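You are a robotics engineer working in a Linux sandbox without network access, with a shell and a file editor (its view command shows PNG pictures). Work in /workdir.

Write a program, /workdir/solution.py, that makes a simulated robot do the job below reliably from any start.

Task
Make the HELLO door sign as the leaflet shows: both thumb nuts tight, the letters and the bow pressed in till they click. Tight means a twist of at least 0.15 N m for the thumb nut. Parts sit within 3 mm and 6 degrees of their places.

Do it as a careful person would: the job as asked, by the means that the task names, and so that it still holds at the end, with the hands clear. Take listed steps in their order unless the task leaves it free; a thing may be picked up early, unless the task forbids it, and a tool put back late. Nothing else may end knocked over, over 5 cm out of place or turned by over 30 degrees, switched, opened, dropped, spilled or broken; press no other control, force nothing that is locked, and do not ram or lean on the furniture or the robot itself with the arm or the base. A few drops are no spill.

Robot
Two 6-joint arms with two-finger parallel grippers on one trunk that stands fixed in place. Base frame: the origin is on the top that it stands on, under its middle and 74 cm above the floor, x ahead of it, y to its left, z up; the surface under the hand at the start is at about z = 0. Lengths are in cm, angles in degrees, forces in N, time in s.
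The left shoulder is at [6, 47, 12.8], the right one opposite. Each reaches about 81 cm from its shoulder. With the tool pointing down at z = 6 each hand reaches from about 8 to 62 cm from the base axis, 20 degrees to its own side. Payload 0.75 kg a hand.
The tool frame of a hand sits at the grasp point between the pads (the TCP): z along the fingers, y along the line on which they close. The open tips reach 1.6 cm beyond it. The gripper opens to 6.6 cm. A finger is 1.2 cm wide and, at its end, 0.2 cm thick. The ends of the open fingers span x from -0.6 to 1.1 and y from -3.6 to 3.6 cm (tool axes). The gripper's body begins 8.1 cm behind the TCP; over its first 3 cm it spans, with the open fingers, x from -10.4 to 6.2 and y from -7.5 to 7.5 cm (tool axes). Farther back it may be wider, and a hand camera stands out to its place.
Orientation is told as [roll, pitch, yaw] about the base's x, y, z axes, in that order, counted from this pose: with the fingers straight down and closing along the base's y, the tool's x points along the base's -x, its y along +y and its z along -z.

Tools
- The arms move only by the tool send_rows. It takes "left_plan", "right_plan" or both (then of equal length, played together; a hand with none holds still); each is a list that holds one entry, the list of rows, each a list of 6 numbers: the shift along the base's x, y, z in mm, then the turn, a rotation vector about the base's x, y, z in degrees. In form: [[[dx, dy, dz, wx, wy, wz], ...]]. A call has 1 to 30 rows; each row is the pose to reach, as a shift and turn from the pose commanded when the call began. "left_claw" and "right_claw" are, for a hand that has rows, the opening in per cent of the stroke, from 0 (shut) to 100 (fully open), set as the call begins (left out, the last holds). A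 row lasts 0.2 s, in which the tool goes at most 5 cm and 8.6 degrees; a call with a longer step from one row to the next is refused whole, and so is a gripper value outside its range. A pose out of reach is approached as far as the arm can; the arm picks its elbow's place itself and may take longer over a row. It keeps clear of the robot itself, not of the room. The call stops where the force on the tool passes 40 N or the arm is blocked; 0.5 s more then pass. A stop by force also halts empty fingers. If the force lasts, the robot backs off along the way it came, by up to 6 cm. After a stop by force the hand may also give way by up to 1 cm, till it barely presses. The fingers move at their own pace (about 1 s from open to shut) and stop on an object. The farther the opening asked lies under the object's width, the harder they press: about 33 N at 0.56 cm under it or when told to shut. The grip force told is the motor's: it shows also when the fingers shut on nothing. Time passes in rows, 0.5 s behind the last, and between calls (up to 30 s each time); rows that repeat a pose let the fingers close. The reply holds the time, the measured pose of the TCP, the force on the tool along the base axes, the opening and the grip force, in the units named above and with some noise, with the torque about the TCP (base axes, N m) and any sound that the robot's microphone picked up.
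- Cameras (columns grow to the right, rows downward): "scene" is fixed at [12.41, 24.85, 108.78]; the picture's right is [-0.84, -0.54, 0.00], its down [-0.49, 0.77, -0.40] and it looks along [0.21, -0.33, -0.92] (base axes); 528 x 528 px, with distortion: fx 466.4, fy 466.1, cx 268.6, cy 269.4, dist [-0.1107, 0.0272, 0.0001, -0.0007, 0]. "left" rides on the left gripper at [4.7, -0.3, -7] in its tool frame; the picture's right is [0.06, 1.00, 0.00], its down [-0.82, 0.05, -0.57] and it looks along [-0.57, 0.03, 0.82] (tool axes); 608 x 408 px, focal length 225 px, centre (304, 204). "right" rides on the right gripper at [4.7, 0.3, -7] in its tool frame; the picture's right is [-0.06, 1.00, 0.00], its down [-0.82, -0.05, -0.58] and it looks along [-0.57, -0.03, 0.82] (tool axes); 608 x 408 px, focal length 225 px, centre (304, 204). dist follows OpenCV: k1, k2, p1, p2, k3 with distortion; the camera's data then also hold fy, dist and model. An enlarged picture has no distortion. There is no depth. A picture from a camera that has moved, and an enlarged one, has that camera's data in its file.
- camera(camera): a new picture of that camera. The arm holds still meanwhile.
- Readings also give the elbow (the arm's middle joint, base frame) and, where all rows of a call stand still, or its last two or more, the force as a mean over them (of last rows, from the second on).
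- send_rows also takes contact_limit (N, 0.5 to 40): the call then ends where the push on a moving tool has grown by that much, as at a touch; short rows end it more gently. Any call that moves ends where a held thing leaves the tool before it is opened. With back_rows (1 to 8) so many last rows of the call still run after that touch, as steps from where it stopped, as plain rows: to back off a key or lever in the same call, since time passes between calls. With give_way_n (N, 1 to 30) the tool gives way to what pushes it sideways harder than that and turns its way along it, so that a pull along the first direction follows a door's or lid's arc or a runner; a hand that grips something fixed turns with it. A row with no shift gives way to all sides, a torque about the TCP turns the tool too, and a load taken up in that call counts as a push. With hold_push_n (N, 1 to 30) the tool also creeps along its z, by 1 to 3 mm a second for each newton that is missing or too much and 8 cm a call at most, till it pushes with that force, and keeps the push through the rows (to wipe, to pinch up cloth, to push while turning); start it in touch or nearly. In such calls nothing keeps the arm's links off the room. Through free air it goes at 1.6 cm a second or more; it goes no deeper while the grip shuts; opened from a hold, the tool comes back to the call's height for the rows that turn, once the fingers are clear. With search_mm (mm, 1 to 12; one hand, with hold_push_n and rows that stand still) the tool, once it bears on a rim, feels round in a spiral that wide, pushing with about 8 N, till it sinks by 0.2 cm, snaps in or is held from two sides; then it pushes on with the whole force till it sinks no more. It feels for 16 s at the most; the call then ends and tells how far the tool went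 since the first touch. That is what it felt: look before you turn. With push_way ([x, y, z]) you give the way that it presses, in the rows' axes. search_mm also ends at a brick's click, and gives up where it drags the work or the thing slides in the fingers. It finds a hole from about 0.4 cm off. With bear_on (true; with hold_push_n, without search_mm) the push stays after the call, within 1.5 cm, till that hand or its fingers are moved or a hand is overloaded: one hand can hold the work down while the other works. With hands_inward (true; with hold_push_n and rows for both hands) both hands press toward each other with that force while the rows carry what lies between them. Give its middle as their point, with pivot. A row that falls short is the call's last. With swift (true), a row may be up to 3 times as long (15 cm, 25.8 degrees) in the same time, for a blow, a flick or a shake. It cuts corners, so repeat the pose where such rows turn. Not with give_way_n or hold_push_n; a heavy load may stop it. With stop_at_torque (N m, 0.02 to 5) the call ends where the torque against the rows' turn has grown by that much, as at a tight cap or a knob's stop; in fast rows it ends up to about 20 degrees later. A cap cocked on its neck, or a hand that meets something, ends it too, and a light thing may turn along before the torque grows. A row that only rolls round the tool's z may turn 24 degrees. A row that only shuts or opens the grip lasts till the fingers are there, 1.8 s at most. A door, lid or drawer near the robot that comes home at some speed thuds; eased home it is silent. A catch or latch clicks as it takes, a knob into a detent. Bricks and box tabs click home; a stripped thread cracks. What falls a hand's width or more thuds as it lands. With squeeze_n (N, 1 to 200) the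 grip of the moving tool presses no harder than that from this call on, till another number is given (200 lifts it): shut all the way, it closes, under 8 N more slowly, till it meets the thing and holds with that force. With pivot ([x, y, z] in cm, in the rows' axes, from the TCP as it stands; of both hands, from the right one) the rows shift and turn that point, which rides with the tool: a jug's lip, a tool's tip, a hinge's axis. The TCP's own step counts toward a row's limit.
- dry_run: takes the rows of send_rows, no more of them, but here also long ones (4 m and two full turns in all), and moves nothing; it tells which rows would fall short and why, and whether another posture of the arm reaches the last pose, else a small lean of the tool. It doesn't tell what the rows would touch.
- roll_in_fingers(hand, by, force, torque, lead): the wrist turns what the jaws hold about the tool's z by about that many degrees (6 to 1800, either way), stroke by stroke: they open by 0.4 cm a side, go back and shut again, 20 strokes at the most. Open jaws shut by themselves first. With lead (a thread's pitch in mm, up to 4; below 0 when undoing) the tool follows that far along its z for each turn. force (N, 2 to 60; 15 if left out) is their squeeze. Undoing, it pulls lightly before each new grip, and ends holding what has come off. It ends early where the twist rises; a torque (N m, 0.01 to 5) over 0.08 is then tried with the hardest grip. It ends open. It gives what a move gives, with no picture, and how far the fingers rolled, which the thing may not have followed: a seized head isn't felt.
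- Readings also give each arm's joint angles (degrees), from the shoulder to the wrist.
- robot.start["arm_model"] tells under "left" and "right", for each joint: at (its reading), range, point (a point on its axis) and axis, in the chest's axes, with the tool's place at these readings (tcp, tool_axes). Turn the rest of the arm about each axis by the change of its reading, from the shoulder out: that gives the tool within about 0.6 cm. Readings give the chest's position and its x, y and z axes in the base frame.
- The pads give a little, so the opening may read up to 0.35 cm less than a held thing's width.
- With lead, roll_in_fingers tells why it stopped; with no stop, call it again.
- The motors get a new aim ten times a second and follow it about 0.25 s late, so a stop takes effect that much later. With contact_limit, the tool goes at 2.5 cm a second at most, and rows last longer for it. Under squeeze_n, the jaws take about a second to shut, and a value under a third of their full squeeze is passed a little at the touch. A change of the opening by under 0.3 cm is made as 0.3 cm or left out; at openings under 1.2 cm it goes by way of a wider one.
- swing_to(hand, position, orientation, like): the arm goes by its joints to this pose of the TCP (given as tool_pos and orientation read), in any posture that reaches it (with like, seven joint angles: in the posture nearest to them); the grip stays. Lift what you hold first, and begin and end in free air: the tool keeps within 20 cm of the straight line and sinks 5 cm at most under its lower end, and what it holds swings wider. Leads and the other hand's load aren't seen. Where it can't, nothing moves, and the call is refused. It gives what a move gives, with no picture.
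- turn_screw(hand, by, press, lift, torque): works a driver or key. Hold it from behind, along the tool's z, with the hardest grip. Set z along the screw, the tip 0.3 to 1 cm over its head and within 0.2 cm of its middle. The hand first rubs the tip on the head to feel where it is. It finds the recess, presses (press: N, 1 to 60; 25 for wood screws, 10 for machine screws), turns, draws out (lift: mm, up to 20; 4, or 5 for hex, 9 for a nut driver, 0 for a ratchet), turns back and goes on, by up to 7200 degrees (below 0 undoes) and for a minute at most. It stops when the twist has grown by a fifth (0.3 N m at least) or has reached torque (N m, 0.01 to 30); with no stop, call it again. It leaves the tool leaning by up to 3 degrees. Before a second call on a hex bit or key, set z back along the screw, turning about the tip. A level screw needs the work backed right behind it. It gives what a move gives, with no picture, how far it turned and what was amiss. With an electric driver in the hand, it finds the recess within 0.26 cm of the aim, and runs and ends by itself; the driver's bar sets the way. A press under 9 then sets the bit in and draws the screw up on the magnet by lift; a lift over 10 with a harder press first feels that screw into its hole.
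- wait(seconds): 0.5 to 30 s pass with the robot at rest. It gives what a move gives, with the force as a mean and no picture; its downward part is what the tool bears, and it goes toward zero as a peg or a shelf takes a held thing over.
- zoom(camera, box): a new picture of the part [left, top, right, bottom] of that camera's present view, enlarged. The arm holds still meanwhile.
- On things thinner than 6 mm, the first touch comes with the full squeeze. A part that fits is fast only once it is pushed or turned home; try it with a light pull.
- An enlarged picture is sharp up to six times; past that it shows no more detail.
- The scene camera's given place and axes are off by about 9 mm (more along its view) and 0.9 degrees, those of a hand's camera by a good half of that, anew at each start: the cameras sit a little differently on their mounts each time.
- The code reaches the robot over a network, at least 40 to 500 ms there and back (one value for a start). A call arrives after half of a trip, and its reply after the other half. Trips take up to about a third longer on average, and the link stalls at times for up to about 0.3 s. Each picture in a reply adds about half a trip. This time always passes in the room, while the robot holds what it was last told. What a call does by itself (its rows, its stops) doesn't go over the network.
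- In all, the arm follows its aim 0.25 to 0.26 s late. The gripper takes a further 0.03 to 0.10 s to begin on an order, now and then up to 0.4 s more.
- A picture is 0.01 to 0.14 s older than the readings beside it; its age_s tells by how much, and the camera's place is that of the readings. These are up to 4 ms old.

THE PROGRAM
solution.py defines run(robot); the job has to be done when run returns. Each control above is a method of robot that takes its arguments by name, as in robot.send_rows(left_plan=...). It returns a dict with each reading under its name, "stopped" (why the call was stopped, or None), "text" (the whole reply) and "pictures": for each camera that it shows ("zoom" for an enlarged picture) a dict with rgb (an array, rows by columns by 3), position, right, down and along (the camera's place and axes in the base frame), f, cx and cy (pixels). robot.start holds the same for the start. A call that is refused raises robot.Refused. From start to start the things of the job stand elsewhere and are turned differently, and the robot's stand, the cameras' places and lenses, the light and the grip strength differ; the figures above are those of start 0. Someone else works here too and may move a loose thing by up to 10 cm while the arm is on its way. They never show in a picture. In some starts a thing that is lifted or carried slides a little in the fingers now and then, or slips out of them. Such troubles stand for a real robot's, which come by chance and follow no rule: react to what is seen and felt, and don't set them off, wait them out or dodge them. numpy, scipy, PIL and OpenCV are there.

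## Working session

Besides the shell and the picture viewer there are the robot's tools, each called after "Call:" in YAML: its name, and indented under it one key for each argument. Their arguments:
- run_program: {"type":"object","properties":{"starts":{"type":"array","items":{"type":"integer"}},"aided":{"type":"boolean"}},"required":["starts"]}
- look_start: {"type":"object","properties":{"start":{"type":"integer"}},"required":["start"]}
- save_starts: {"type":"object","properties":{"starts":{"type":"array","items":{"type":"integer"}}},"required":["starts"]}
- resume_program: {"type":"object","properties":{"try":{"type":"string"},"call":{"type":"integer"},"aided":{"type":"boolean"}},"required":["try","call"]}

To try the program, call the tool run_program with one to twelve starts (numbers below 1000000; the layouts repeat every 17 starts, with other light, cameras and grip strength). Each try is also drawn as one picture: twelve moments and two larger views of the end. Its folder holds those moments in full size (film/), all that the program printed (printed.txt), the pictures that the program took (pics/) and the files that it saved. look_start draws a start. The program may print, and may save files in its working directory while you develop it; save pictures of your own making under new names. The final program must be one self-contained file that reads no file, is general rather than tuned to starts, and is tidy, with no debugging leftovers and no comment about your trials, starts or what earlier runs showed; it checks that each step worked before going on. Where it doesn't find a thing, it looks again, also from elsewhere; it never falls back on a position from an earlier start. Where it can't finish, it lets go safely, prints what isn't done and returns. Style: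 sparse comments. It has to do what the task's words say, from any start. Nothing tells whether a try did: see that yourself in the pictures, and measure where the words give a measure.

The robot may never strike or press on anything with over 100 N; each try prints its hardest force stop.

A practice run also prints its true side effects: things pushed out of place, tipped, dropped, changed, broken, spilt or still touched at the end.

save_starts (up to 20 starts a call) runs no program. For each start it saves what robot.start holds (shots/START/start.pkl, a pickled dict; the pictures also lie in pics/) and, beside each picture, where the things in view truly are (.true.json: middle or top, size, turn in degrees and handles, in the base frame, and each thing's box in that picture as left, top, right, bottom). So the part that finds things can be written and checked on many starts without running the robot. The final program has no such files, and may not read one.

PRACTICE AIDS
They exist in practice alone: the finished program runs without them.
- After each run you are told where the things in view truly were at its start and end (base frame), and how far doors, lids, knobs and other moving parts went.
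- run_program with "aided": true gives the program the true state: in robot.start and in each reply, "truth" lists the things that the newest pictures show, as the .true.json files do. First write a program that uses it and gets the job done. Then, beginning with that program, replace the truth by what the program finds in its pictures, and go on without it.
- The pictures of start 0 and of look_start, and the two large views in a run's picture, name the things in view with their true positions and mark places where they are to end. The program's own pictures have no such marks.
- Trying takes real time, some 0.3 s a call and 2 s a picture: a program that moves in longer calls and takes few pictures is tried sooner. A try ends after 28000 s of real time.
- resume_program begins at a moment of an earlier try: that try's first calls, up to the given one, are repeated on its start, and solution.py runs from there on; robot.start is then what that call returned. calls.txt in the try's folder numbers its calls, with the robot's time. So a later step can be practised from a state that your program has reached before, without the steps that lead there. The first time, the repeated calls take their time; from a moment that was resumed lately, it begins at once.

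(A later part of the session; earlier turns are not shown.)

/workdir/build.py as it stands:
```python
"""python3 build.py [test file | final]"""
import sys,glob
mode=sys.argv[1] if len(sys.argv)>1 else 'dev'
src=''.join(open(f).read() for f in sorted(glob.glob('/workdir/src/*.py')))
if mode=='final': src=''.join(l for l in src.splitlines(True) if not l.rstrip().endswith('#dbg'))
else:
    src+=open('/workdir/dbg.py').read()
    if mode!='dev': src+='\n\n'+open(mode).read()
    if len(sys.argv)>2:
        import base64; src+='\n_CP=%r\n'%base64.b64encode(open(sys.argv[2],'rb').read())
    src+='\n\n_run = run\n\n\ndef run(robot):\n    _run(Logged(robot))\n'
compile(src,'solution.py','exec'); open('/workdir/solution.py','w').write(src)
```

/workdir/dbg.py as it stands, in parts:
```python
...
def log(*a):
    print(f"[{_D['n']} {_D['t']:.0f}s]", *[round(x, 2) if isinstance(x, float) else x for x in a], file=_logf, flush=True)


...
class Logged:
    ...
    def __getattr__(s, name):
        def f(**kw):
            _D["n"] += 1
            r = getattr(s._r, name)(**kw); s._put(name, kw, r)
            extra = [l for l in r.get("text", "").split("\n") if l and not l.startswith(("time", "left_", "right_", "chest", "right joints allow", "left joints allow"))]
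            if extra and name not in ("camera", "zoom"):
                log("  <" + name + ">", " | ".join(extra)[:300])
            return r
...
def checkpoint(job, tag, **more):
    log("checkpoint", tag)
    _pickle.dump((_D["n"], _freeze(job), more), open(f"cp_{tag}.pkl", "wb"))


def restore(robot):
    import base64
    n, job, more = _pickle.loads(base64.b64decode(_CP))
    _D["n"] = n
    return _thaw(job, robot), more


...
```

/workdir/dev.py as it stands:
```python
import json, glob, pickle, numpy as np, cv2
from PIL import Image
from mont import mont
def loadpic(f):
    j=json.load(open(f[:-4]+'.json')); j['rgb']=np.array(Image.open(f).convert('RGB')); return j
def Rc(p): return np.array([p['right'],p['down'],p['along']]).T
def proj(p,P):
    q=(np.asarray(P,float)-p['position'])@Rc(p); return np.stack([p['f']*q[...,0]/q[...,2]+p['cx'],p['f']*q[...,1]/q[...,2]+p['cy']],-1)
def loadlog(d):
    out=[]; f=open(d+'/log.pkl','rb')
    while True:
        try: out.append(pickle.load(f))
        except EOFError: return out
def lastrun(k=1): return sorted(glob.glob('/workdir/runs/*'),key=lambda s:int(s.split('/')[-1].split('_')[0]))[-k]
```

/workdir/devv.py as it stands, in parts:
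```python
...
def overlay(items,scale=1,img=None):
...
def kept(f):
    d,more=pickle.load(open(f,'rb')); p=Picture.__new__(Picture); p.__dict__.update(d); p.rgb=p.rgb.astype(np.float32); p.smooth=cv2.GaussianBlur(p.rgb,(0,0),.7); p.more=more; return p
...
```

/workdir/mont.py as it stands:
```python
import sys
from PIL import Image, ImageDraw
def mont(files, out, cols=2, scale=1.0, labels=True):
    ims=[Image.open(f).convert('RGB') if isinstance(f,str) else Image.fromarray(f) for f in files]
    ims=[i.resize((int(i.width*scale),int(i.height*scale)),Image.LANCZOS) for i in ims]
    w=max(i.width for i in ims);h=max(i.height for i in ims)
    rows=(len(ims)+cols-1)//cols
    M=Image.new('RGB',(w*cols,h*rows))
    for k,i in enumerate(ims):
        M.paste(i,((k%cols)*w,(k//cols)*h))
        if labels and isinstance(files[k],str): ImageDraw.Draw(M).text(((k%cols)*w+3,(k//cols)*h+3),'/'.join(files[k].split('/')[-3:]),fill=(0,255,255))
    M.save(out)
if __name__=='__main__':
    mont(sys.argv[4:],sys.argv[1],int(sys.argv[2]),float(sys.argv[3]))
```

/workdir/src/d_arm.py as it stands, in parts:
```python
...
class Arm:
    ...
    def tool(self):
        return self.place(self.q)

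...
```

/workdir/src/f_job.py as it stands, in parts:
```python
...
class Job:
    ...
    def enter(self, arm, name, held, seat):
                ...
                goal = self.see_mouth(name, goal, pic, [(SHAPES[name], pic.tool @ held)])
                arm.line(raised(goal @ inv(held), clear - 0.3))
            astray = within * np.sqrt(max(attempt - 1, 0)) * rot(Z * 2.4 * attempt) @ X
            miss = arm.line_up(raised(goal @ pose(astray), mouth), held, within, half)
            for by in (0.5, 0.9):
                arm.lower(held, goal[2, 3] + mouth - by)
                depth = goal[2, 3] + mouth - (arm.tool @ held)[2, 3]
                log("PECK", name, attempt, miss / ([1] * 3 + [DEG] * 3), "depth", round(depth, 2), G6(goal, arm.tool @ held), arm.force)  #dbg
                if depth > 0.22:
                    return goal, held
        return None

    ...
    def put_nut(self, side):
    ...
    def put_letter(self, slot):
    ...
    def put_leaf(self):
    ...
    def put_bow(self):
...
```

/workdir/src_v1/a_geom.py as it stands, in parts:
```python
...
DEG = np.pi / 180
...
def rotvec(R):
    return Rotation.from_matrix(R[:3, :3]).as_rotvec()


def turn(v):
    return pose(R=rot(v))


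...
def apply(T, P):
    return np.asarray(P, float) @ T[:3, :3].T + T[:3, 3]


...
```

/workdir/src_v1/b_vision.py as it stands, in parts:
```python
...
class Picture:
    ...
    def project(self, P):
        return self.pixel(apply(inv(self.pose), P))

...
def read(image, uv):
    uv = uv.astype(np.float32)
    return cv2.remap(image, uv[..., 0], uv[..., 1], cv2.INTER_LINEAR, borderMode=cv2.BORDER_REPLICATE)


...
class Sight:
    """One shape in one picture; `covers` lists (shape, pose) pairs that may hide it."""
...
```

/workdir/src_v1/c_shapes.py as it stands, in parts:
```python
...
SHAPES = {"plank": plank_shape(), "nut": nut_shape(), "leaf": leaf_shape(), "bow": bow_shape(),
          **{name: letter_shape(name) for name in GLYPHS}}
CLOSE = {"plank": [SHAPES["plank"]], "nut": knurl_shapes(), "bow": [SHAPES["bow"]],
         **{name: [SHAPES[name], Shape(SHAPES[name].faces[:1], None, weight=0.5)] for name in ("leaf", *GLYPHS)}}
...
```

```bash
cd /workdir; grep -n "" runs/019_start0/log.txt | sed -n '60,150p' | cut -c1-170
```

```text
60:[167 378s] in hand nut 0.94 195 [-0.    0.02 -0.12  0.47 -0.88  0.29] [0.33 0.25 0.31]
61:[167 378s] mouth 0.73 31 [-0.04  0.01  0.    0.01  0.   -0.  ] [0.01 0.01 0.02 0.11 0.11 0.11]
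62:[171 385s] PECK nut 0 [-0.   -0.01 -0.   -0.19 -0.16 -0.17] depth 0.19 [-0.   -0.04  0.71  0.25  0.15  0.1 ] [ 0.   0.3 -1.3]
63:[172 387s] PECK nut 0 [-0.   -0.01 -0.   -0.19 -0.16 -0.17] depth 0.19 [ 0.   -0.04  0.71  0.46  0.24  0.1 ] [ 2.2 -2.   4.3]
64:[175 391s] round 0.98 139 [-0.11 -0.03  0.02 -0.02  0.   -0.01] [0.02 0.02 0.03 0.15 0.17 0.14]
65:[176 391s] in hand nut 0.96 191 [ 0.    0.01 -0.01  0.24 -2.3   2.43] [0.34 0.25 0.31]
66:[176 391s] mouth 0.86 31 [-0.04  0.01  0.    0.    0.    0.  ] [0.01 0.01 0.02 0.11 0.11 0.11]
67:[180 398s] PECK nut 1 [-0.01  0.03  0.    0.49  0.08 -0.04] depth 0.21 [-0.01 -0.04  0.69 -0.39 -0.04  0.09] [ 0.2 -0.1  0. ]
68:[181 400s] PECK nut 1 [-0.01  0.03  0.    0.49  0.08 -0.04] depth 0.21 [-0.01 -0.04  0.69 -0.39 -0.04  0.09] [-2.8  1.1  2.1]
69:[184 404s] round 0.98 146 [-0.23  0.07 -0.02 -0.04  0.    0.35] [0.02 0.01 0.03 0.15 0.17 0.13]
70:[185 404s] in hand nut 0.98 206 [ 0.01  0.02  0.    0.68 -1.63  1.66] [0.31 0.22 0.27]
71:[185 404s] mouth 0.82 32 [-0.02  0.01  0.   -0.    0.   -0.  ] [0.01 0.01 0.02 0.11 0.11 0.11]
72:[192 416s] PECK nut 2 [ 0.03 -0.   -0.    0.14  0.01  0.23] depth 0.19 [-0.04 -0.05  0.71 -0.01 -0.06 -0.33] [ 5.2 -6.9  3.9]
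73:[193 418s] PECK nut 2 [ 0.03 -0.   -0.    0.14  0.01  0.23] depth 0.19 [-0.04 -0.06  0.71 -0.11 -0.05 -0.33] [-4.7  6.1  1.1]
74:[196 422s] round 0.98 134 [-0.02  0.03  0.01 -0.02  0.    0.05] [0.02 0.01 0.03 0.16 0.17 0.13]
75:[197 422s] in hand nut 0.98 197 [ 0.03  0.01 -0.    0.33 -1.52  1.11] [0.32 0.23 0.29]
76:[197 422s] mouth 0.67 35 [ 0.03 -0.04 -0.   -0.01 -0.    0.  ] [0.01 0.01 0.02 0.11 0.11 0.11]
77:[202 431s] PECK nut 3 [-0.01  0.03  0.    0.31 -0.19 -0.02] depth 0.08 [-0.01  0.11  0.82 -0.14  0.37 -0.06] [ 2.3 -3.3 -0.8]
78:[203 433s] PECK nut 3 [-0.01  0.03  0.    0.31 -0.19 -0.02] depth 0.1 [ 0.    0.12  0.8  -0.13  0.47  0.04] [ 4.7 -5.8  6.1]
79:[206 436s] round 0.98 135 [-0.04 -0.02  0.01 -0.01  0.   -0.  ] [0.02 0.01 0.03 0.16 0.17 0.13]
80:[207 436s] in hand nut 0.98 195 [-0.05 -0.04 -0.04 -2.52 -5.24  2.17] [0.34 0.24 0.27]
81:[207 436s] mouth 0.76 28 [ 0.02 -0.04  0.   -0.    0.    0.  ] [0.01 0.01 0.02 0.11 0.11 0.11]
82:[212 446s] PECK nut 4 [ 0.01 -0.   -0.   -0.22  0.04  0.1 ] depth 0.14 [-0.13 -0.    0.76  0.16 -0.08  0.1 ] [-4.   4.  -4.4]
83:[213 448s] PECK nut 4 [ 0.01 -0.   -0.   -0.22  0.04  0.1 ] depth 0.15 [-0.14  0.02  0.75  0.28  0.01  0.08] [ 3.6 -4.8  4.7]
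84:[216 451s] round 0.99 108 [ 0.03  0.03  0.02  0.   -0.    0.06] [0.02 0.01 0.04 0.16 0.17 0.15]
85:[217 451s] in hand nut 0.99 208 [ 0.02 -0.    0.   -0.16 -0.7  -0.49] [0.29 0.2  0.24]
86:[217 451s] mouth 0.77 31 [-0.07  0.    0.    0.   -0.   -0.  ] [0.01 0.01 0.02 0.11 0.11 0.11]
87:[221 459s] PECK nut 5 [ 0.   -0.01 -0.    0.57  0.17 -0.28] depth 0.13 [ 0.05 -0.04  0.77 -0.59 -0.08  0.29] [ 3.1 -5.2  1.3]
88:[222 461s] PECK nut 5 [ 0.   -0.01 -0.    0.57  0.17 -0.28] depth 0.13 [ 0.04 -0.04  0.77 -0.57  0.02  0.3 ] [-1.7  1.1  1.6]
89:[225 464s] round 0.99 114 [ 0.    0.   -0.01 -0.01 -0.    0.15] [0.02 0.01 0.04 0.16 0.17 0.14]
90:[226 464s] in hand nut 0.97 207 [-0.03  0.03 -0.03  1.06 -1.14 -3.45] [0.33 0.22 0.25]
91:[226 464s] mouth 0.79 30 [ 0.01 -0.07  0.   -0.   -0.01 -0.  ] [0.01 0.01 0.02 0.11 0.11 0.11]
92:[229 470s] PECK nut 6 [-0.02 -0.02 -0.    0.21 -0.04 -0.2 ] depth 0.14 [-0.04  0.07  0.76 -0.17  0.17  0.13] [  8.2 -10.4   1.8]
93:[230 472s] PECK nut 6 [-0.02 -0.02 -0.    0.21 -0.04 -0.2 ] depth 0.14 [-0.04  0.07  0.76 -0.18  0.17  0.23] [-1.2  0.1  1.8]
94:[233 476s] round 0.99 125 [-0.03 -0.   -0.01 -0.01  0.01  0.27] [0.02 0.01 0.03 0.16 0.16 0.11]
95:[234 476s] in hand nut 0.99 211 [ 0.01  0.    0.01  0.17 -1.25  0.8 ] [0.33 0.21 0.23]
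96:[234 476s] mouth 0.74 32 [-0.01  0.    0.   -0.   -0.    0.  ] [0.01 0.01 0.02 0.11 0.11 0.11]
97:[240 486s] PECK nut 7 [-0.02  0.03  0.    0.23  0.21  0.06] depth -0.08 [-0.04 -0.11  0.98 -0.22 -0.16 -0.1 ] [-6.8  9.  -1.9]
98:[241 488s]   <send_rows> stops so far: 1, the hardest at 40 N | stopped in row 4 (left hand): the force on the tool passed its limit at 40 N (the readings are from aft
99:[241 488s] stopped left stopped in row 4 (left hand): the force on the tool passed its limit at 40 N (the readings are from after the stop); the commanded pose is now 
100:[241 488s] PECK nut 7 [-0.02  0.03  0.    0.23  0.21  0.06] depth 0.02 [-0.04 -0.13  0.88 -0.24 -0.26 -0.01] [-2.3  1.7 -0.7]
101:[241 488s] Traceback (most recent call last):
102:  File "solution.py", line 1594, in run
103:    j.put_nut(1); j.put_nut(-1)
104:                  ~~~~~~~~~^^^^
105:  File "solution.py", line 1409, in put_nut
106:    goal, held = self.enter(arm, "nut", held, seat)
107:    ^^^^^^^^^^
108:TypeError: cannot unpack non-iterable NoneType object
109:
```

```bash
cd /workdir && python3 - <<'E'
from dev import *
L=loadlog('runs/019_start0')
for n in (239,240,241):
    name,kw,r=L[n]; print(n,np.array(kw['left_plan'][0]).round(1).tolist()); print({k:v for k,v in r.items() if k.startswith('left') and 'allow' not in k})
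print(L[241][2]['text'][:420])
E
ls runs/019_start0/o0176* runs/019_start0/o0234*; python3 mont.py v/a.png 2 0.8 runs/019_start0/o0176*.jpg runs/019_start0/o0234*.jpg
```

```text
239 [[-0.5, 0.5, 0.0, 0.1, 0.1, 0.0], [-0.5, 0.5, 0.0, 0.1, 0.1, 0.0], [-0.5, 0.5, 0.0, 0.1, 0.1, 0.0], [-0.1, 0.1, 0.0, 0.0, -0.0, 0.1]]
{'left_tool_pos': [36.2, 5.37, 7.27], 'left_orientation': [-2.4, 17.6, 25.0], 'left_ft_force': [-3.5, 2.8, -2.2], 'left_wrist_torque': [-0.16, -0.17, 0.06], 'left_opening': 2.42, 'left_finger_force': 33.0, 'left_joint angles': [47.3, 37.2, 0.0, 65.8, 17.8, 80.6, 69.1], 'left_elbow': [21.49, 30.21, 33.11]}
240 [[-0.7, 0.8, -13.9, 1.1, 0.9, 0.0], [-0.9, 1.0, -16.8, 1.3, 1.1, 0.0], [-1.1, 1.2, -19.6, 1.5, 1.4, 0.0], [-1.1, 1.2, -19.6, 1.5, 1.4, 0.0], [-1.1, 1.2, -19.6, 1.5, 1.4, 0.0], [-0.4, 0.5, -9.7, 0.7, 0.6, 0.0]]
{'left_tool_pos': [36.15, 5.41, 6.91], 'left_orientation': [-1.9, 17.8, 25.1], 'left_ft_force': [-6.8, 9.0, -1.9], 'left_wrist_torque': [-0.19, -0.2, 0.06], 'left_opening': 2.42, 'left_finger_force': 32.6, 'left_joint angles': [47.3, 37.7, 0.0, 65.8, 17.8, 80.6, 69.1], 'left_elbow': [21.59, 29.98, 32.91]}
241 [[-0.8, 0.7, -8.0, 0.7, 0.7, -0.1], [-1.0, 1.0, -11.0, 1.0, 0.9, -0.1], [-1.3, 1.2, -13.9, 1.2, 1.2, -0.1], [-1.3, 1.2, -13.9, 1.2, 1.2, -0.1], [-1.3, 1.2, -13.9, 1.2, 1.2, -0.1], [-0.5, 0.4, -4.0, 0.4, 0.4, -0.1]]
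{'left_tool_pos': [36.16, 5.39, 6.8], 'left_orientation': [-1.9, 17.7, 25.2], 'left_ft_force': [-2.3, 1.7, -0.7], 'left_wrist_torque': [-0.05, -0.16, 0.05], 'left_opening': 2.43, 'left_finger_force': 33.4, 'left_joint angles': [47.4, 37.8, 0.0, 65.8, 17.7, 80.4, 69.3], 'left_elbow': [21.59, 29.98, 32.91]}
time: 487.7
left_tool_pos: [36.16, 5.39, 6.8]
left_orientation: [-1.9, 17.7, 25.2]
left_ft_force: [-2.3, 1.7, -0.7]
left_wrist_torque: [-0.05, -0.16, 0.05]
left_opening: 2.43
left_finger_force: 33.4
left_joint angles: [47.4, 37.8, 0.0, 65.8, 17.7, 80.4, 69.3]
left_elbow: [21.59, 29.98, 32.91]
right_tool_pos: [33.69, -51.06, 22.22]
right_orientation: [-0.1, -1.4, 2.5]
right_ft_force: [0.4, -0.5, 0.5]
right_wrist_torqu
runs/019_start0/o0176_036nut.jpg
runs/019_start0/o0176_038mouth.jpg
runs/019_start0/o0234_060nut.jpg
runs/019_start0/o0234_062mouth.jpg
```

View /workdir/v/a.png

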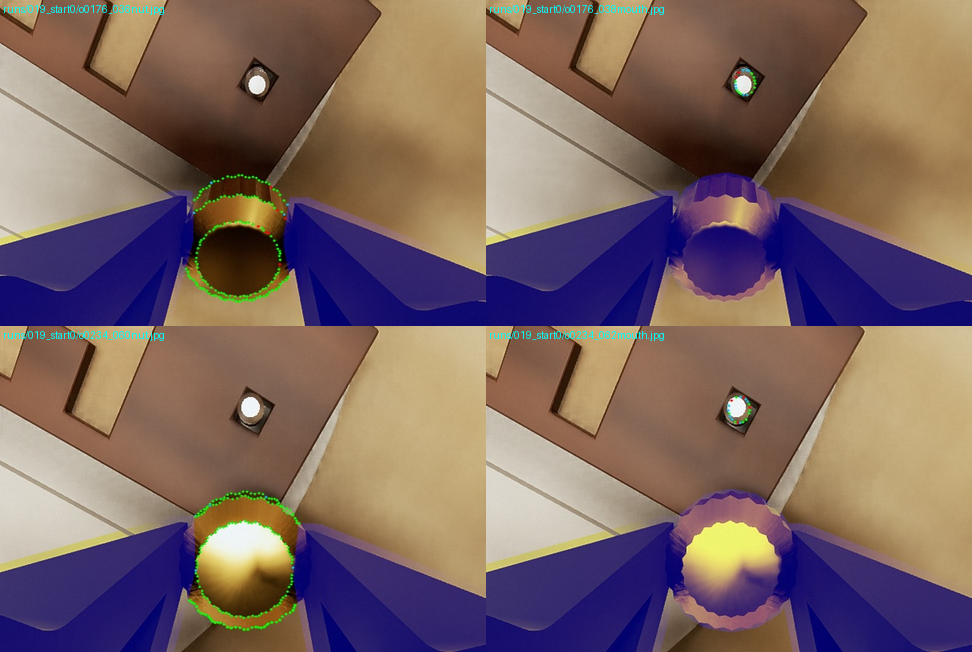

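```bash
cd /workdir && python3 - <<'E'
s=open('src/f_job.py').read()
s=s.replace("                if depth > 0.22:\n","                if depth > (0.13 if name == \"nut\" else 0.22):\n")
open('src/f_job.py','w').write(s)
E
grep -n checkpoint runs/019_start0/log.txt
cat > x10.py <<'E'
def run(robot):
    j,m=restore(robot)
    try:
        j.put_nut(1); j.put_nut(-1)
        checkpoint(j,'nutted')
        for k in range(5): j.put_letter(k)
        checkpoint(j,'lettered')
        j.put_leaf()
        checkpoint(j,'leafed')
        j.put_bow()
    except Exception as e:
        import traceback; log(traceback.format_exc())
E
python3 build.py x10.py runs/019_start0/cp_planked.pkl
```

```text
27:[59 119s] checkpoint planked
37:[78 152s] checkpoint nut1
```

Call:
resume_program:
  try: "019_start0"
  call: 59

```text
start 0: the program ran to its end; ended at 929 s after 408 calls; force stops 6, the hardest at 51 N; side effects: ds l is still touched; picture: runs/020_start0/film.png
truly, at the start (base frame, cm): sign plank middle [50.5, 20.5, 1.5], turned -90.0 degrees; leaf spray middle [37.3, 24.5, 1.7], turned -52.0 degrees; thumb nut middle [40.2, -47.6, 2.0], turned 76.0 degrees; thumb nut middle [20.9, -35.0, 2.0], turned 80.0 degrees; h-shaped letter middle [55.4, -34.4, 1.8], turned 94.0 degrees; e-shaped letter middle [46.3, -49.0, 1.8], turned -136.0 degrees; l-shaped letter middle [59.0, -41.6, 0.9], turned -36.0 degrees; l-shaped letter middle [28.0, -45.6, 1.8], turned 47.0 degrees; o-shaped letter middle [50.2, -42.2, 1.8], turned 53.0 degrees; yellow bow middle [18.3, 12.4, 1.7], turned -173.0 degrees; door round middle [38.4, -9.0, 2.5], turned -90.0 degrees; sign board middle [38.0, -9.0, 1.4], turned -90.0 degrees
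truly, at the end (base frame, cm): sign plank middle [35.4, -8.6, 2.7], turned -91.0 degrees; leaf spray middle [37.3, 24.5, 1.7], turned -52.0 degrees; thumb nut middle [35.1, -21.7, 4.4], turned -117.0 degrees; thumb nut middle [35.7, 4.5, 4.4], turned 117.0 degrees; h-shaped letter middle [35.6, -0.2, 3.7], turned -92.0 degrees; e-shaped letter middle [35.5, -4.4, 3.7], turned -91.0 degrees; l-shaped letter middle [59.0, -41.6, 0.9], turned -36.0 degrees; l-shaped letter middle [35.2, -8.3, 4.2], turned -92.0 degrees; o-shaped letter middle [50.2, -42.2, 1.8], turned 53.0 degrees; yellow bow middle [18.3, 12.4, 1.7], turned -173.0 degrees; door round middle [38.3, -8.7, 2.5], turned -91.0 degrees; sign board middle [38.0, -9.0, 1.4], turned -90.0 degrees; door sign leaflet middle [67.9, -8.0, 13.3], turned -92.0 degrees
```

```bash
cd /workdir; d=$(ls -d runs/020*); echo $d; grep -v "^\[.*stroke\|pre-grasp\|at grasp\|gripped\|inspect\|known" $d/log.txt | sed -n '1,120p' | cut -c1-150
```

```text
runs/020_start0
[72 143s] round 1.0 163 [ 0.03 -0.29  0.    0.   -0.02 -0.01] [0.01 0.02 0.04 0.14 0.16 0.1 ]
[73 143s] in hand nut 0.93 187 [ 0.08 -0.02 -0.17  0.77 -1.05  0.1 ] [0.36 0.25 0.37]
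[73 143s] mouth 0.8 30 [ 0.    0.05  0.    0.   -0.    0.  ] [0.01 0.01 0.02 0.11 0.11 0.11]
[82 158s] PECK nut 0 [-0.02  0.05  0.    0.05  0.23  0.05] depth 0.18 [ 0.03 -0.07  0.72 -0.45 -0.5  -0.02] [-3.8 -4.5 -4. ]
[82 158s] checkpoint nut1
[144 328s]   <send_rows> stopped in row 3 (right hand): the torque grew by the amount asked; the commanded pose is now the measured one
[144 328s] stopped right stopped in row 3 (right hand): the torque grew by the amount asked; the commanded pose is now the measured one []
[144 328s] twist -0.21 -140 2.46
[145 330s] twist 0.22 -134 2.46
[146 332s] twist 0.26 -126 2.38
[147 333s] twist 0.13 -118 2.29
[148 335s] twist 0.25 -110 2.28
[149 336s] twist 0.35 -103 2.29
[161 357s] in hand nut 0.83 106 [ 0.05 -0.05 -0.21  0.25 -0.41  2.14] [0.88 0.7  0.91]
[165 367s] staged [ 0.06  0.01  0.01 -0.06  0.16 -0.05]
[182 405s] round 0.95 126 [-0.17  0.2   0.03 -0.03  0.03 -2.14] [0.02 0.02 0.03 0.15 0.17 0.17]
[183 405s] in hand nut 0.94 210 [ 0.05 -0.09 -0.09  0.42 -0.91 -0.33] [0.3  0.23 0.29]
[183 405s] mouth 0.82 34 [-0.02  0.    0.    0.01  0.01  0.  ] [0.01 0.01 0.02 0.11 0.11 0.11]
[192 420s] PECK nut 0 [-0.04  0.03 -0.   -0.05 -0.11 -0.05] depth 0.2 [-0.01  0.    0.7   0.14  0.21 -0.01] [-4.7  5.7 -3. ]
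[192 420s] checkpoint nut-1
[244 557s]   <send_rows> stopped in row 3 (left hand): the torque grew by the amount asked; the commanded pose is now the measured one
[244 557s] stopped left stopped in row 3 (left hand): the torque grew by the amount asked; the commanded pose is now the measured one []
[244 557s] twist -0.26 -154 2.48
[245 558s] twist 0.3 -149 2.44
[248 563s] checkpoint nutted
[258 580s] in hand H 0.99 163 [-0.03 -0.03 -0.04 -0.4  -0.48  0.01] [0.64 0.4  0.57]
[263 595s] staged [ 0.04 -0.07  0.16  0.17 -0.1   0.19]
[274 614s] checkpoint held0
[279 627s] round 0.98 283 [-0.16  0.03 -0.05 -0.   -0.19  0.77] [0.02 0.01 0.01 0.06 0.08 0.07]
[280 627s] in hand H 0.89 345 [-0.08  0.08 -0.03  1.16 -0.35  0.39] [0.58 0.22 0.18]
[280 627s] mouth 0.95 456 [-0.07  0.01 -0.11  0.03 -0.3  -0.16] [0.01 0.   0.02 0.21 0.09 0.04]
[286 638s] PECK H 0 [ 0.02 -0.01 -0.   -0.    0.07 -0.07] depth 0.09 [ 0.01  0.03  0.35  0.04 -0.03 -0.02] [2.9 3.3 1.2]
[287 640s] PECK H 0 [ 0.02 -0.01 -0.   -0.    0.07 -0.07] depth 0.37 [ 0.02  0.13  0.07  0.14 -0.12 -0.02] [4.6 5.8 7.3]
[287 640s] checkpoint letter0
[288 642s]   <send_rows> heard: snap
[288 642s] pressed 6 [ 5.93  8.61 22.95] [36.16 -1.84  4.97]
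[289 643s] after [ 0.06  0.13 -0.09  0.34  0.18 -0.12] 0.25
[290 646s] pressed 12 [ 5.44  8.32 31.49] [36.16 -1.85  4.81]
[291 647s] after [ 0.08  0.14 -0.25  0.44 -0.02 -0.12] 0.1
[292 648s]   <send_rows> stops so far: 1, the hardest at 41 N | stopped in row 5 (right hand): the force on the tool passed its limit at 41 N (the rea
[292 648s] stopped right stopped in row 5 (right hand): the force on the tool passed its limit at 41 N (the readings are from after the stop); the com
[292 648s] pressed 18 [1.9 2.4 4. ] [36.16 -1.87  4.85]
[292 648s] after [ 0.08  0.14 -0.26  0.54 -0.01 -0.02] 0.09
[293 650s]   <send_rows> stops so far: 2, the hardest at 47 N | stopped in row 5 (right hand): the force on the tool passed its limit at 47 N (the rea
[293 650s] stopped right stopped in row 5 (right hand): the force on the tool passed its limit at 47 N (the readings are from after the stop); the com
[293 650s] pressed 24 [-1.  -0.2  2.1] [36.15 -1.87  4.83]
[293 650s] after [ 0.08  0.14 -0.27  0.74  0.09 -0.02] 0.08
[294 651s]   <send_rows> stops so far: 3, the hardest at 51 N | stopped in row 4 (right hand): the force on the tool passed its limit at 51 N (the rea
[294 651s] stopped right stopped in row 4 (right hand): the force on the tool passed its limit at 51 N (the readings are from after the stop); the com
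[294 651s] pressed 30 [-0.1  1.3  3.9] [36.14 -1.88  4.82]
[294 651s] after [ 0.08  0.14 -0.27  1.03  0.4  -0.03] 0.07
[295 653s]   <send_rows> stops so far: 3, the hardest at 51 N
[296 655s]   <send_rows> stops so far: 3, the hardest at 51 N
[298 657s]   <send_rows> stops so far: 3, the hardest at 51 N
[299 662s]   <send_rows> stops so far: 3, the hardest at 51 N
[301 664s]   <send_rows> stops so far: 3, the hardest at 51 N
[303 666s]   <send_rows> stops so far: 3, the hardest at 51 N
[304 668s]   <send_rows> stops so far: 3, the hardest at 51 N
[305 670s]   <send_rows> stops so far: 3, the hardest at 51 N
[306 671s]   <send_rows> stops so far: 3, the hardest at 51 N
[307 672s]   <send_rows> stops so far: 3, the hardest at 51 N
[308 675s]   <send_rows> stops so far: 3, the hardest at 51 N
[309 677s]   <send_rows> stops so far: 3, the hardest at 51 N
[309 677s] checkpoint held1
[310 678s]   <send_rows> stops so far: 3, the hardest at 51 N
[311 684s]   <send_rows> stops so far: 3, the hardest at 51 N
[312 685s]   <send_rows> stops so far: 3, the hardest at 51 N
[313 685s] round 1.0 300 [-0.02 -0.05  0.01  0.02 -0.18  0.1 ] [0.02 0.01 0.01 0.06 0.09 0.09]
[314 685s] in hand E 0.88 338 [ 0.09  0.06 -0.04 -0.39 -0.22  0.09] [0.3  0.28 0.15]
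[314 685s] mouth 0.98 594 [-0.07  0.   -0.07 -0.02 -0.31 -0.21] [0.01 0.   0.01 0.19 0.08 0.04]
[315 688s]   <send_rows> stops so far: 3, the hardest at 51 N
[316 689s]   <send_rows> stops so far: 3, the hardest at 51 N
[317 691s]   <send_rows> stops so far: 3, the hardest at 51 N
[318 693s]   <send_rows> stops so far: 3, the hardest at 51 N
[318 693s] PECK E 0 [ 0.02  0.   -0.    0.19  0.04 -0.03] depth -0.12 [-0.06 -0.02  0.56 -0.34 -0.18  0.04] [-2.1 -5.5 -0.4]
[319 695s]   <send_rows> stops so far: 3, the hardest at 51 N
[319 695s] PECK E 0 [ 0.02  0.   -0.    0.19  0.04 -0.03] depth 0.06 [-0.03 -0.01  0.38 -0.53 -0.49 -0.06] [-1.3 -2.1  1.4]
[320 697s]   <send_rows> stops so far: 3, the hardest at 51 N
[321 699s]   <send_rows> stops so far: 3, the hardest at 51 N
[322 699s] round 0.99 302 [-0.01  0.    0.   -0.   -0.2  -0.01] [0.02 0.01 0.01 0.06 0.09 0.09]
[323 699s] in hand E 0.89 360 [-0.01  0.01  0.01  0.32  0.26  0.1 ] [0.27 0.26 0.14]
[323 699s] mouth 0.98 562 [-0.08  0.01 -0.07 -0.   -0.3  -0.2 ] [0.   0.   0.01 0.2  0.09 0.04]
[324 702s]   <send_rows> stops so far: 3, the hardest at 51 N
[325 703s]   <send_rows> stops so far: 3, the hardest at 51 N
[326 705s]   <send_rows> stops so far: 3, the hardest at 51 N
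[326 705s] PECK E 1 [-0.01 -0.01  0.    0.26  0.27  0.07] depth 0.09 [ 0.05 -0.    0.35 -0.43 -0.45 -0.06] [-4.7 -5.8 -1.4]
[327 707s]   <send_rows> stops so far: 3, the hardest at 51 N
[327 707s] PECK E 1 [-0.01 -0.01  0.    0.26  0.27  0.07] depth 0.14 [ 0.06 -0.02  0.3  -0.52 -0.66 -0.06] [-3.6 -5.4  1. ]
[328 709s]   <send_rows> stops so far: 3, the hardest at 51 N
[329 711s]   <send_rows> stops so far: 3, the hardest at 51 N
[330 711s] round 1.0 296 [-0.01 -0.   -0.01  0.01 -0.18 -0.  ] [0.02 0.01 0.01 0.06 0.09 0.09]
[331 711s] in hand E 0.85 343 [ 0.01  0.   -0.   -0.07 -0.02 -0.11] [0.28 0.31 0.14]
[331 711s] mouth 0.98 546 [-0.08  0.02 -0.07 -0.01 -0.32 -0.19] [0.01 0.   0.01 0.19 0.08 0.04]
[332 714s]   <send_rows> stops so far: 3, the hardest at 51 N
[333 716s]   <send_rows> stops so far: 3, the hardest at 51 N
[334 717s]   <send_rows> stops so far: 3, the hardest at 51 N
[335 719s]   <send_rows> stops so far: 3, the hardest at 51 N
[335 719s] PECK E 2 [-0.01 -0.01  0.   -0.06 -0.07 -0.12] depth 0.05 [ 0.05 -0.06  0.39 -0.01 -0.13  0.12] [-4.8 -6.9 -1.7]
[336 721s]   <send_rows> stops so far: 3, the hardest at 51 N
[336 721s] PECK E 2 [-0.01 -0.01  0.   -0.06 -0.07 -0.12] depth 0.07 [ 0.05 -0.08  0.37 -0.11 -0.13  0.12] [ 0.  -2.   1.4]
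[337 723s]   <send_rows> stops so far: 3, the hardest at 51 N
[338 725s]   <send_rows> stops so far: 3, the hardest at 51 N
[339 725s] round 0.99 298 [ 0.01  0.01 -0.03  0.   -0.19 -0.01] [0.02 0.01 0.01 0.06 0.09 0.09]
[340 725s] in hand E 0.9 346 [ 0.    0.   -0.    0.17 -0.06  0.14] [0.29 0.27 0.14]
[340 725s] mouth 0.98 553 [-0.07  0.   -0.07  0.01 -0.34 -0.19] [0.01 0.   0.01 0.19 0.08 0.04]
[341 728s]   <send_rows> stops so far: 3, the hardest at 51 N
[342 729s]   <send_rows> stops so far: 3, the hardest at 51 N
[343 731s]   <send_rows> stops so far: 3, the hardest at 51 N
[344 732s]   <send_rows> stops so far: 3, the hardest at 51 N
[345 734s]   <send_rows> stops so far: 3, the hardest at 51 N
[346 735s]   <send_rows> stops so far: 3, the hardest at 51 N
[347 737s]   <send_rows> stops so far: 3, the hardest at 51 N
[348 739s]   <send_rows> stops so far: 3, the hardest at 51 N
[348 739s] PECK E 3 [ 0.01 -0.03  0.   -0.32 -0.35 -0.25] depth 0.37 [ 0.08  0.11  0.07  0.14 -0.07  0.17] [ 0.4 -1.3 -1. ]
[348 739s] checkpoint letter1
[349 741s]   <send_rows> heard: snap | stops so far: 3, the hardest at 51 N
[349 741s] pressed 6 [ 3.53  5.22 21.97] [36.1  -4.62  5.13]
[350 742s]   <send_rows> stops so far: 3, the hardest at 51 N
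[350 742s] after [ 0.1   0.15 -0.07  0.04 -0.07  0.17] 0.38
[351 744s]   <send_rows> stops so far: 3, the hardest at 51 N
```

```bash
cd /workdir && sed -i 's/"left joints allow"))\]/"left joints allow", "stops so far"))]/' dbg.py && grep -v "stops so far: ., the hardest at .. N$" runs/020_start0/log.txt | sed -n '/checkpoint letter1/,$p' | grep -v "stopped\|in hand\|round" | cut -c1-140 | head -50; ls runs/020_start0/o0314* runs/020_start0/o0313*; python3 mont.py v/a.png 2 1 runs/020_start0/o0313*.jpg runs/020_start0/o0314*.jpg
```

```text
[348 739s] checkpoint letter1
[349 741s] pressed 6 [ 3.53  5.22 21.97] [36.1  -4.62  5.13]
[350 742s] after [ 0.1   0.15 -0.07  0.04 -0.07  0.17] 0.38
[351 744s] pressed 12 [ 2.68  3.3  30.02] [36.08 -4.63  4.96]
[352 746s] after [ 0.1   0.12 -0.23  0.03  0.03  0.18] 0.22
[353 748s] pressed 18 [ 5.35  6.41 41.3 ] [36.07 -4.68  4.81]
[353 748s] after [ 0.14  0.12 -0.42  0.03  0.03  0.18] 0.03
[354 749s] pressed 24 [1.7 3.4 3.7] [36.07 -4.68  4.81]
[354 749s] after [ 0.13  0.12 -0.43  0.13  0.14  0.18] 0.03
[355 751s] pressed 30 [2.8 4.1 4.1] [36.06 -4.69  4.8 ]
[355 751s] after [ 0.13  0.11 -0.43  0.22  0.44  0.18] 0.03
[361 762s] inspect L [ 29.05 -45.7    1.55] [('L', 0.95, array([ 28.4 , -45.45,   1.86]), 3)]
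[363 764s] pre-grasp L 0.3 0.93 [-0.03 -0.09 -0.16 -1.66  1.73  0.08] 0.6 1.7
[366 770s] at grasp [ 0.02 -0.03 -0.09  0.4  -0.25 -0.26]
[367 772s] gripped 4.3 [ 0.05 -0.08 -0.12  0.4  -0.25 -0.06]
[368 774s] checkpoint held2
[374 785s] mouth 0.98 525 [-0.07 -0.01 -0.06  0.07 -0.31 -0.26] [0.   0.   0.01 0.2  0.09 0.05]
[381 797s] PECK L 0 [-0.01 -0.01 -0.    0.01 -0.04 -0.07] depth 0.1 [0.01 0.02 0.34 0.09 0.16 0.08] [1.2 1.5 1.2]
[382 799s] PECK L 0 [-0.01 -0.01 -0.    0.01 -0.04 -0.07] depth 0.12 [0.05 0.04 0.32 0.08 0.06 0.38] [-4.7 -6.6  0.3]
[386 803s] mouth 0.97 526 [-0.07 -0.01 -0.07  0.07 -0.33 -0.26] [0.   0.   0.01 0.2  0.09 0.05]
[396 820s] PECK L 1 [ 0.04 -0.02 -0.   -0.35 -0.18 -0.23] depth 0.04 [-0.03  0.02  0.4   0.42  0.27  0.24] [ 0.7 -0.7  0.8]
[397 822s] PECK L 1 [ 0.04 -0.02 -0.   -0.35 -0.18 -0.23] depth 0.05 [-0.03  0.02  0.39  0.32  0.26  0.24] [-4.7 -6.   2.2]
[401 826s] mouth 0.98 533 [-0.06 -0.02 -0.07  0.05 -0.35 -0.24] [0.   0.   0.01 0.2  0.09 0.05]
[406 835s] PECK L 2 [-0.02 -0.03 -0.    0.02 -0.15 -0.07] depth 0.12 [ 0.06  0.    0.32 -0.04 -0.02  0.08] [-3.5 -6.2 -1.3]
[407 837s] PECK L 2 [-0.02 -0.03 -0.    0.02 -0.15 -0.07] depth 0.21 [ 0.08  0.02  0.23 -0.04 -0.12  0.08] [1.2 1.  3.7]
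[411 841s] mouth 0.98 529 [-0.08 -0.01 -0.06  0.08 -0.33 -0.26] [0.   0.   0.01 0.2  0.09 0.05]
[416 850s] PECK L 3 [ 0.03  0.02 -0.   -0.26  0.   -0.07] depth 0.12 [ 0.06  0.02  0.32  0.13 -0.19  0.18] [2.1 1.5 2. ]
[417 852s] PECK L 3 [ 0.03  0.02 -0.   -0.26  0.   -0.07] depth 0.18 [ 0.07 -0.02  0.26  0.03 -0.3   0.18] [2.3 2.3 3.1]
[421 856s] mouth 0.98 526 [-0.07 -0.01 -0.06  0.07 -0.35 -0.26] [0.   0.   0.01 0.2  0.09 0.05]
[430 872s] PECK L 4 [ 0.04  0.02 -0.   -0.29 -0.25  0.18] depth 0.03 [-0.15 -0.01  0.41  0.45  0.31 -0.08] [1.1 0.9 4.6]
[431 874s] PECK L 4 [ 0.04  0.02 -0.   -0.29 -0.25  0.18] depth 0.04 [-0.15  0.    0.4   0.35  0.21  0.02] [-3.6 -5.9  5.6]
[435 878s] mouth 0.98 526 [-0.08 -0.01 -0.06  0.05 -0.33 -0.26] [0.   0.   0.01 0.2  0.09 0.05]
[445 894s] PECK L 5 [ 0.01  0.03 -0.   -0.03 -0.   -0.07] depth 0.07 [ 0.08 -0.07  0.37 -0.14 -0.28  0.08] [-3.3 -5.1 -1.3]
[446 896s] PECK L 5 [ 0.01  0.03 -0.   -0.03 -0.   -0.07] depth 0.12 [ 0.06 -0.03  0.32 -0.24 -0.48  0.07] [1.5 3.2 7.6]
[450 901s] mouth 0.99 525 [-0.07 -0.01 -0.06  0.08 -0.33 -0.26] [0.   0.   0.01 0.2  0.09 0.05]
[458 914s] PECK L 6 [ 0.03  0.02 -0.   -0.28 -0.41 -0.07] depth 0.04 [-0.05  0.06  0.4   0.31  0.41 -0.02] [-0.2 -0.2 -0.2]
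[459 916s] PECK L 6 [ 0.03  0.02 -0.   -0.28 -0.41 -0.07] depth 0.04 [-0.06  0.07  0.4   0.21  0.41  0.08] [-3.2 -4.8  2.9]
[463 920s] mouth 0.97 531 [-0.08 -0.01 -0.06  0.07 -0.33 -0.26] [0.   0.   0.01 0.2  0.09 0.05]
[466 926s] PECK L 7 [ 0.    0.01 -0.   -0.06 -0.02  0.09] depth 0.04 [-0.08 -0.05  0.4   0.18  0.18 -0.18] [4.2 6.8 4.3]
[467 928s] PECK L 7 [ 0.    0.01 -0.   -0.06 -0.02  0.09] depth 0.05 [-0.09 -0.05  0.39 -0.02  0.08 -0.08] [ -6.9 -10.5   0.1]
[467 928s] Traceback (most recent call last):
  File "solution.py", line 1593, in run
    for k in range(5): j.put_letter(k)
                       ~~~~~~~~~~~~^^^
  File "solution.py", line 1443, in put_letter
    goal, held = self.enter(arm, name, held, seat)
    ^^^^^^^^^^
TypeError: cannot unpack non-iterable NoneType object

runs/020_start0/o0313_034round.jpg
runs/020_start0/o0314_035E.jpg
runs/020_start0/o0314_037mouth.jpg
```

View /workdir/v/a.png

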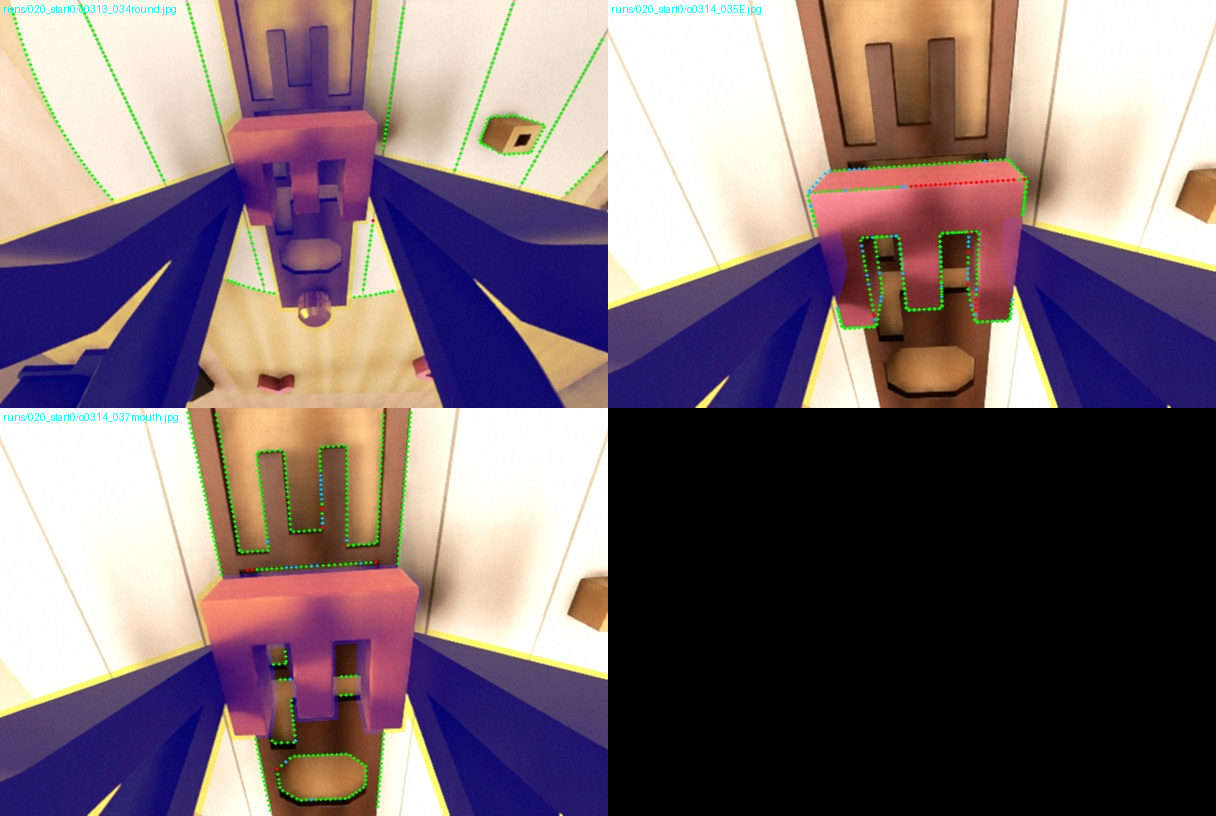

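```bash
cd /workdir && ls runs/020_start0/k*enter* | head -8; cat > g_enter.py <<'E'
from devv import *
p=kept(sys.argv[1]); m=p.more; name=m['name']
T=p.tool@m['held']
S=[Sight(p,s) for s in CLOSE[name]]
im=overlay([(s,T) for s in S],3)
raw=cv2.resize(p.rgb.astype(np.uint8),None,fx=3,fy=3,interpolation=cv2.INTER_CUBIC)
uv=p.project(apply(T,SHAPES[name].a))*3; lo=np.maximum(uv.min(0)-50,0).astype(int); hi=(uv.max(0)+50).astype(int)
cv2.imwrite('v/a.png',np.hstack([raw[lo[1]:hi[1],lo[0]:hi[0]],im[lo[1]:hi[1],lo[0]:hi[0]]])[...,::-1])
print(m['held'].round(3), rotvec(m['held']@turn(Y*np.pi))/DEG)
E
python3 g_enter.py runs/020_start0/k0314_036_enter.pkl
```

```text
runs/020_start0/k0073_006_enter.pkl
runs/020_start0/k0183_017_enter.pkl
runs/020_start0/k0280_028_enter.pkl
runs/020_start0/k0314_036_enter.pkl
runs/020_start0/k0323_040_enter.pkl
runs/020_start0/k0331_044_enter.pkl
runs/020_start0/k0340_048_enter.pkl
runs/020_start0/k0374_056_enter.pkl
[[-1.    -0.002  0.003  0.295]
 [-0.002  1.     0.008 -0.018]
 [-0.003  0.008 -1.     2.497]
 [ 0.     0.     0.     1.   ]] [ 0.472 -0.157  0.119]
```

View /workdir/v/a.png

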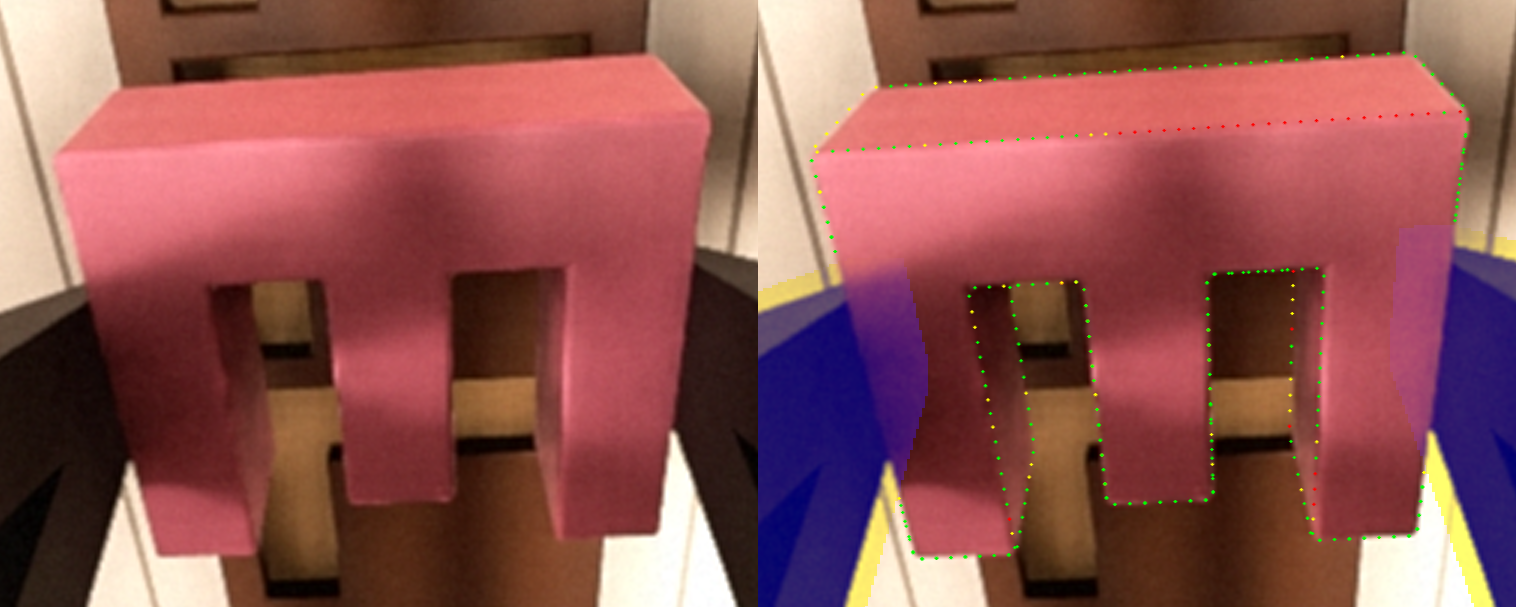

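```bash
cd /workdir && for d in runs/008* runs/016* runs/017* runs/018* runs/019* runs/020*; do a=$(ls -tr $d | head -1); b=$(ls -t $d | head -1); echo $d $(stat -c %y $d/$a | cut -c12-19) $(stat -c %y $d/$b | cut -c12-19) $(tail -1 $d/calls.txt | cut -c1-40); done; ls -l --time-style=full-iso runs/020_start0/o0* | awk '{print $7,$9}' | cut -c1-8,19- | sed -n '1p;5p;12p;20p;30p;45p;60p'; nproc; head -5 runs/020_start0/calls.txt | cut -c1-200
```

```text
runs/008_start10 00:00:00 11:59:08 50 96.2 s camera
runs/008_start12 00:00:00 11:58:59 51 98.9 s camera
runs/008_start15 00:00:00 11:59:04 50 87.5 s camera
runs/008_start2 00:00:00 11:58:51 50 85.1 s camera
runs/008_start4 00:00:00 11:59:07 50 92.7 s camera
runs/008_start6 00:00:00 11:58:56 49 89.4 s camera
runs/008_start7 00:00:00 11:59:12 50 93.7 s camera
runs/016_start2 00:00:00 12:51:12 155 273.6 s camera
runs/017_start0 00:00:00 13:12:10 318 691.0 s send_rows
runs/018_start0 00:00:00 13:31:27 275 645.7 s send_rows
runs/019_start0 00:00:00 13:44:19 241 487.7 s send_rows
runs/020_start0 00:00:00 14:05:23 467 928.4 s send_rows
13:47:11 runs/020_start0/o0064_002nut.jpg
13:53:39 runs/020_start0/o0156_009nut.jpg
13:58:35 runs/020_start0/o0258_022H.jpg
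14:00:21 runs/020_start0/o0314_037mouth.jpg
14:01:58 runs/020_start0/o0363_052L.jpg
14:03:32 runs/020_start0/o0421_073mouth.jpg
2
1 0.2 s camera
2 0.6 s zoom
3 4.2 s send_rows
4 4.5 s camera
5 6.3 s send_rows
```

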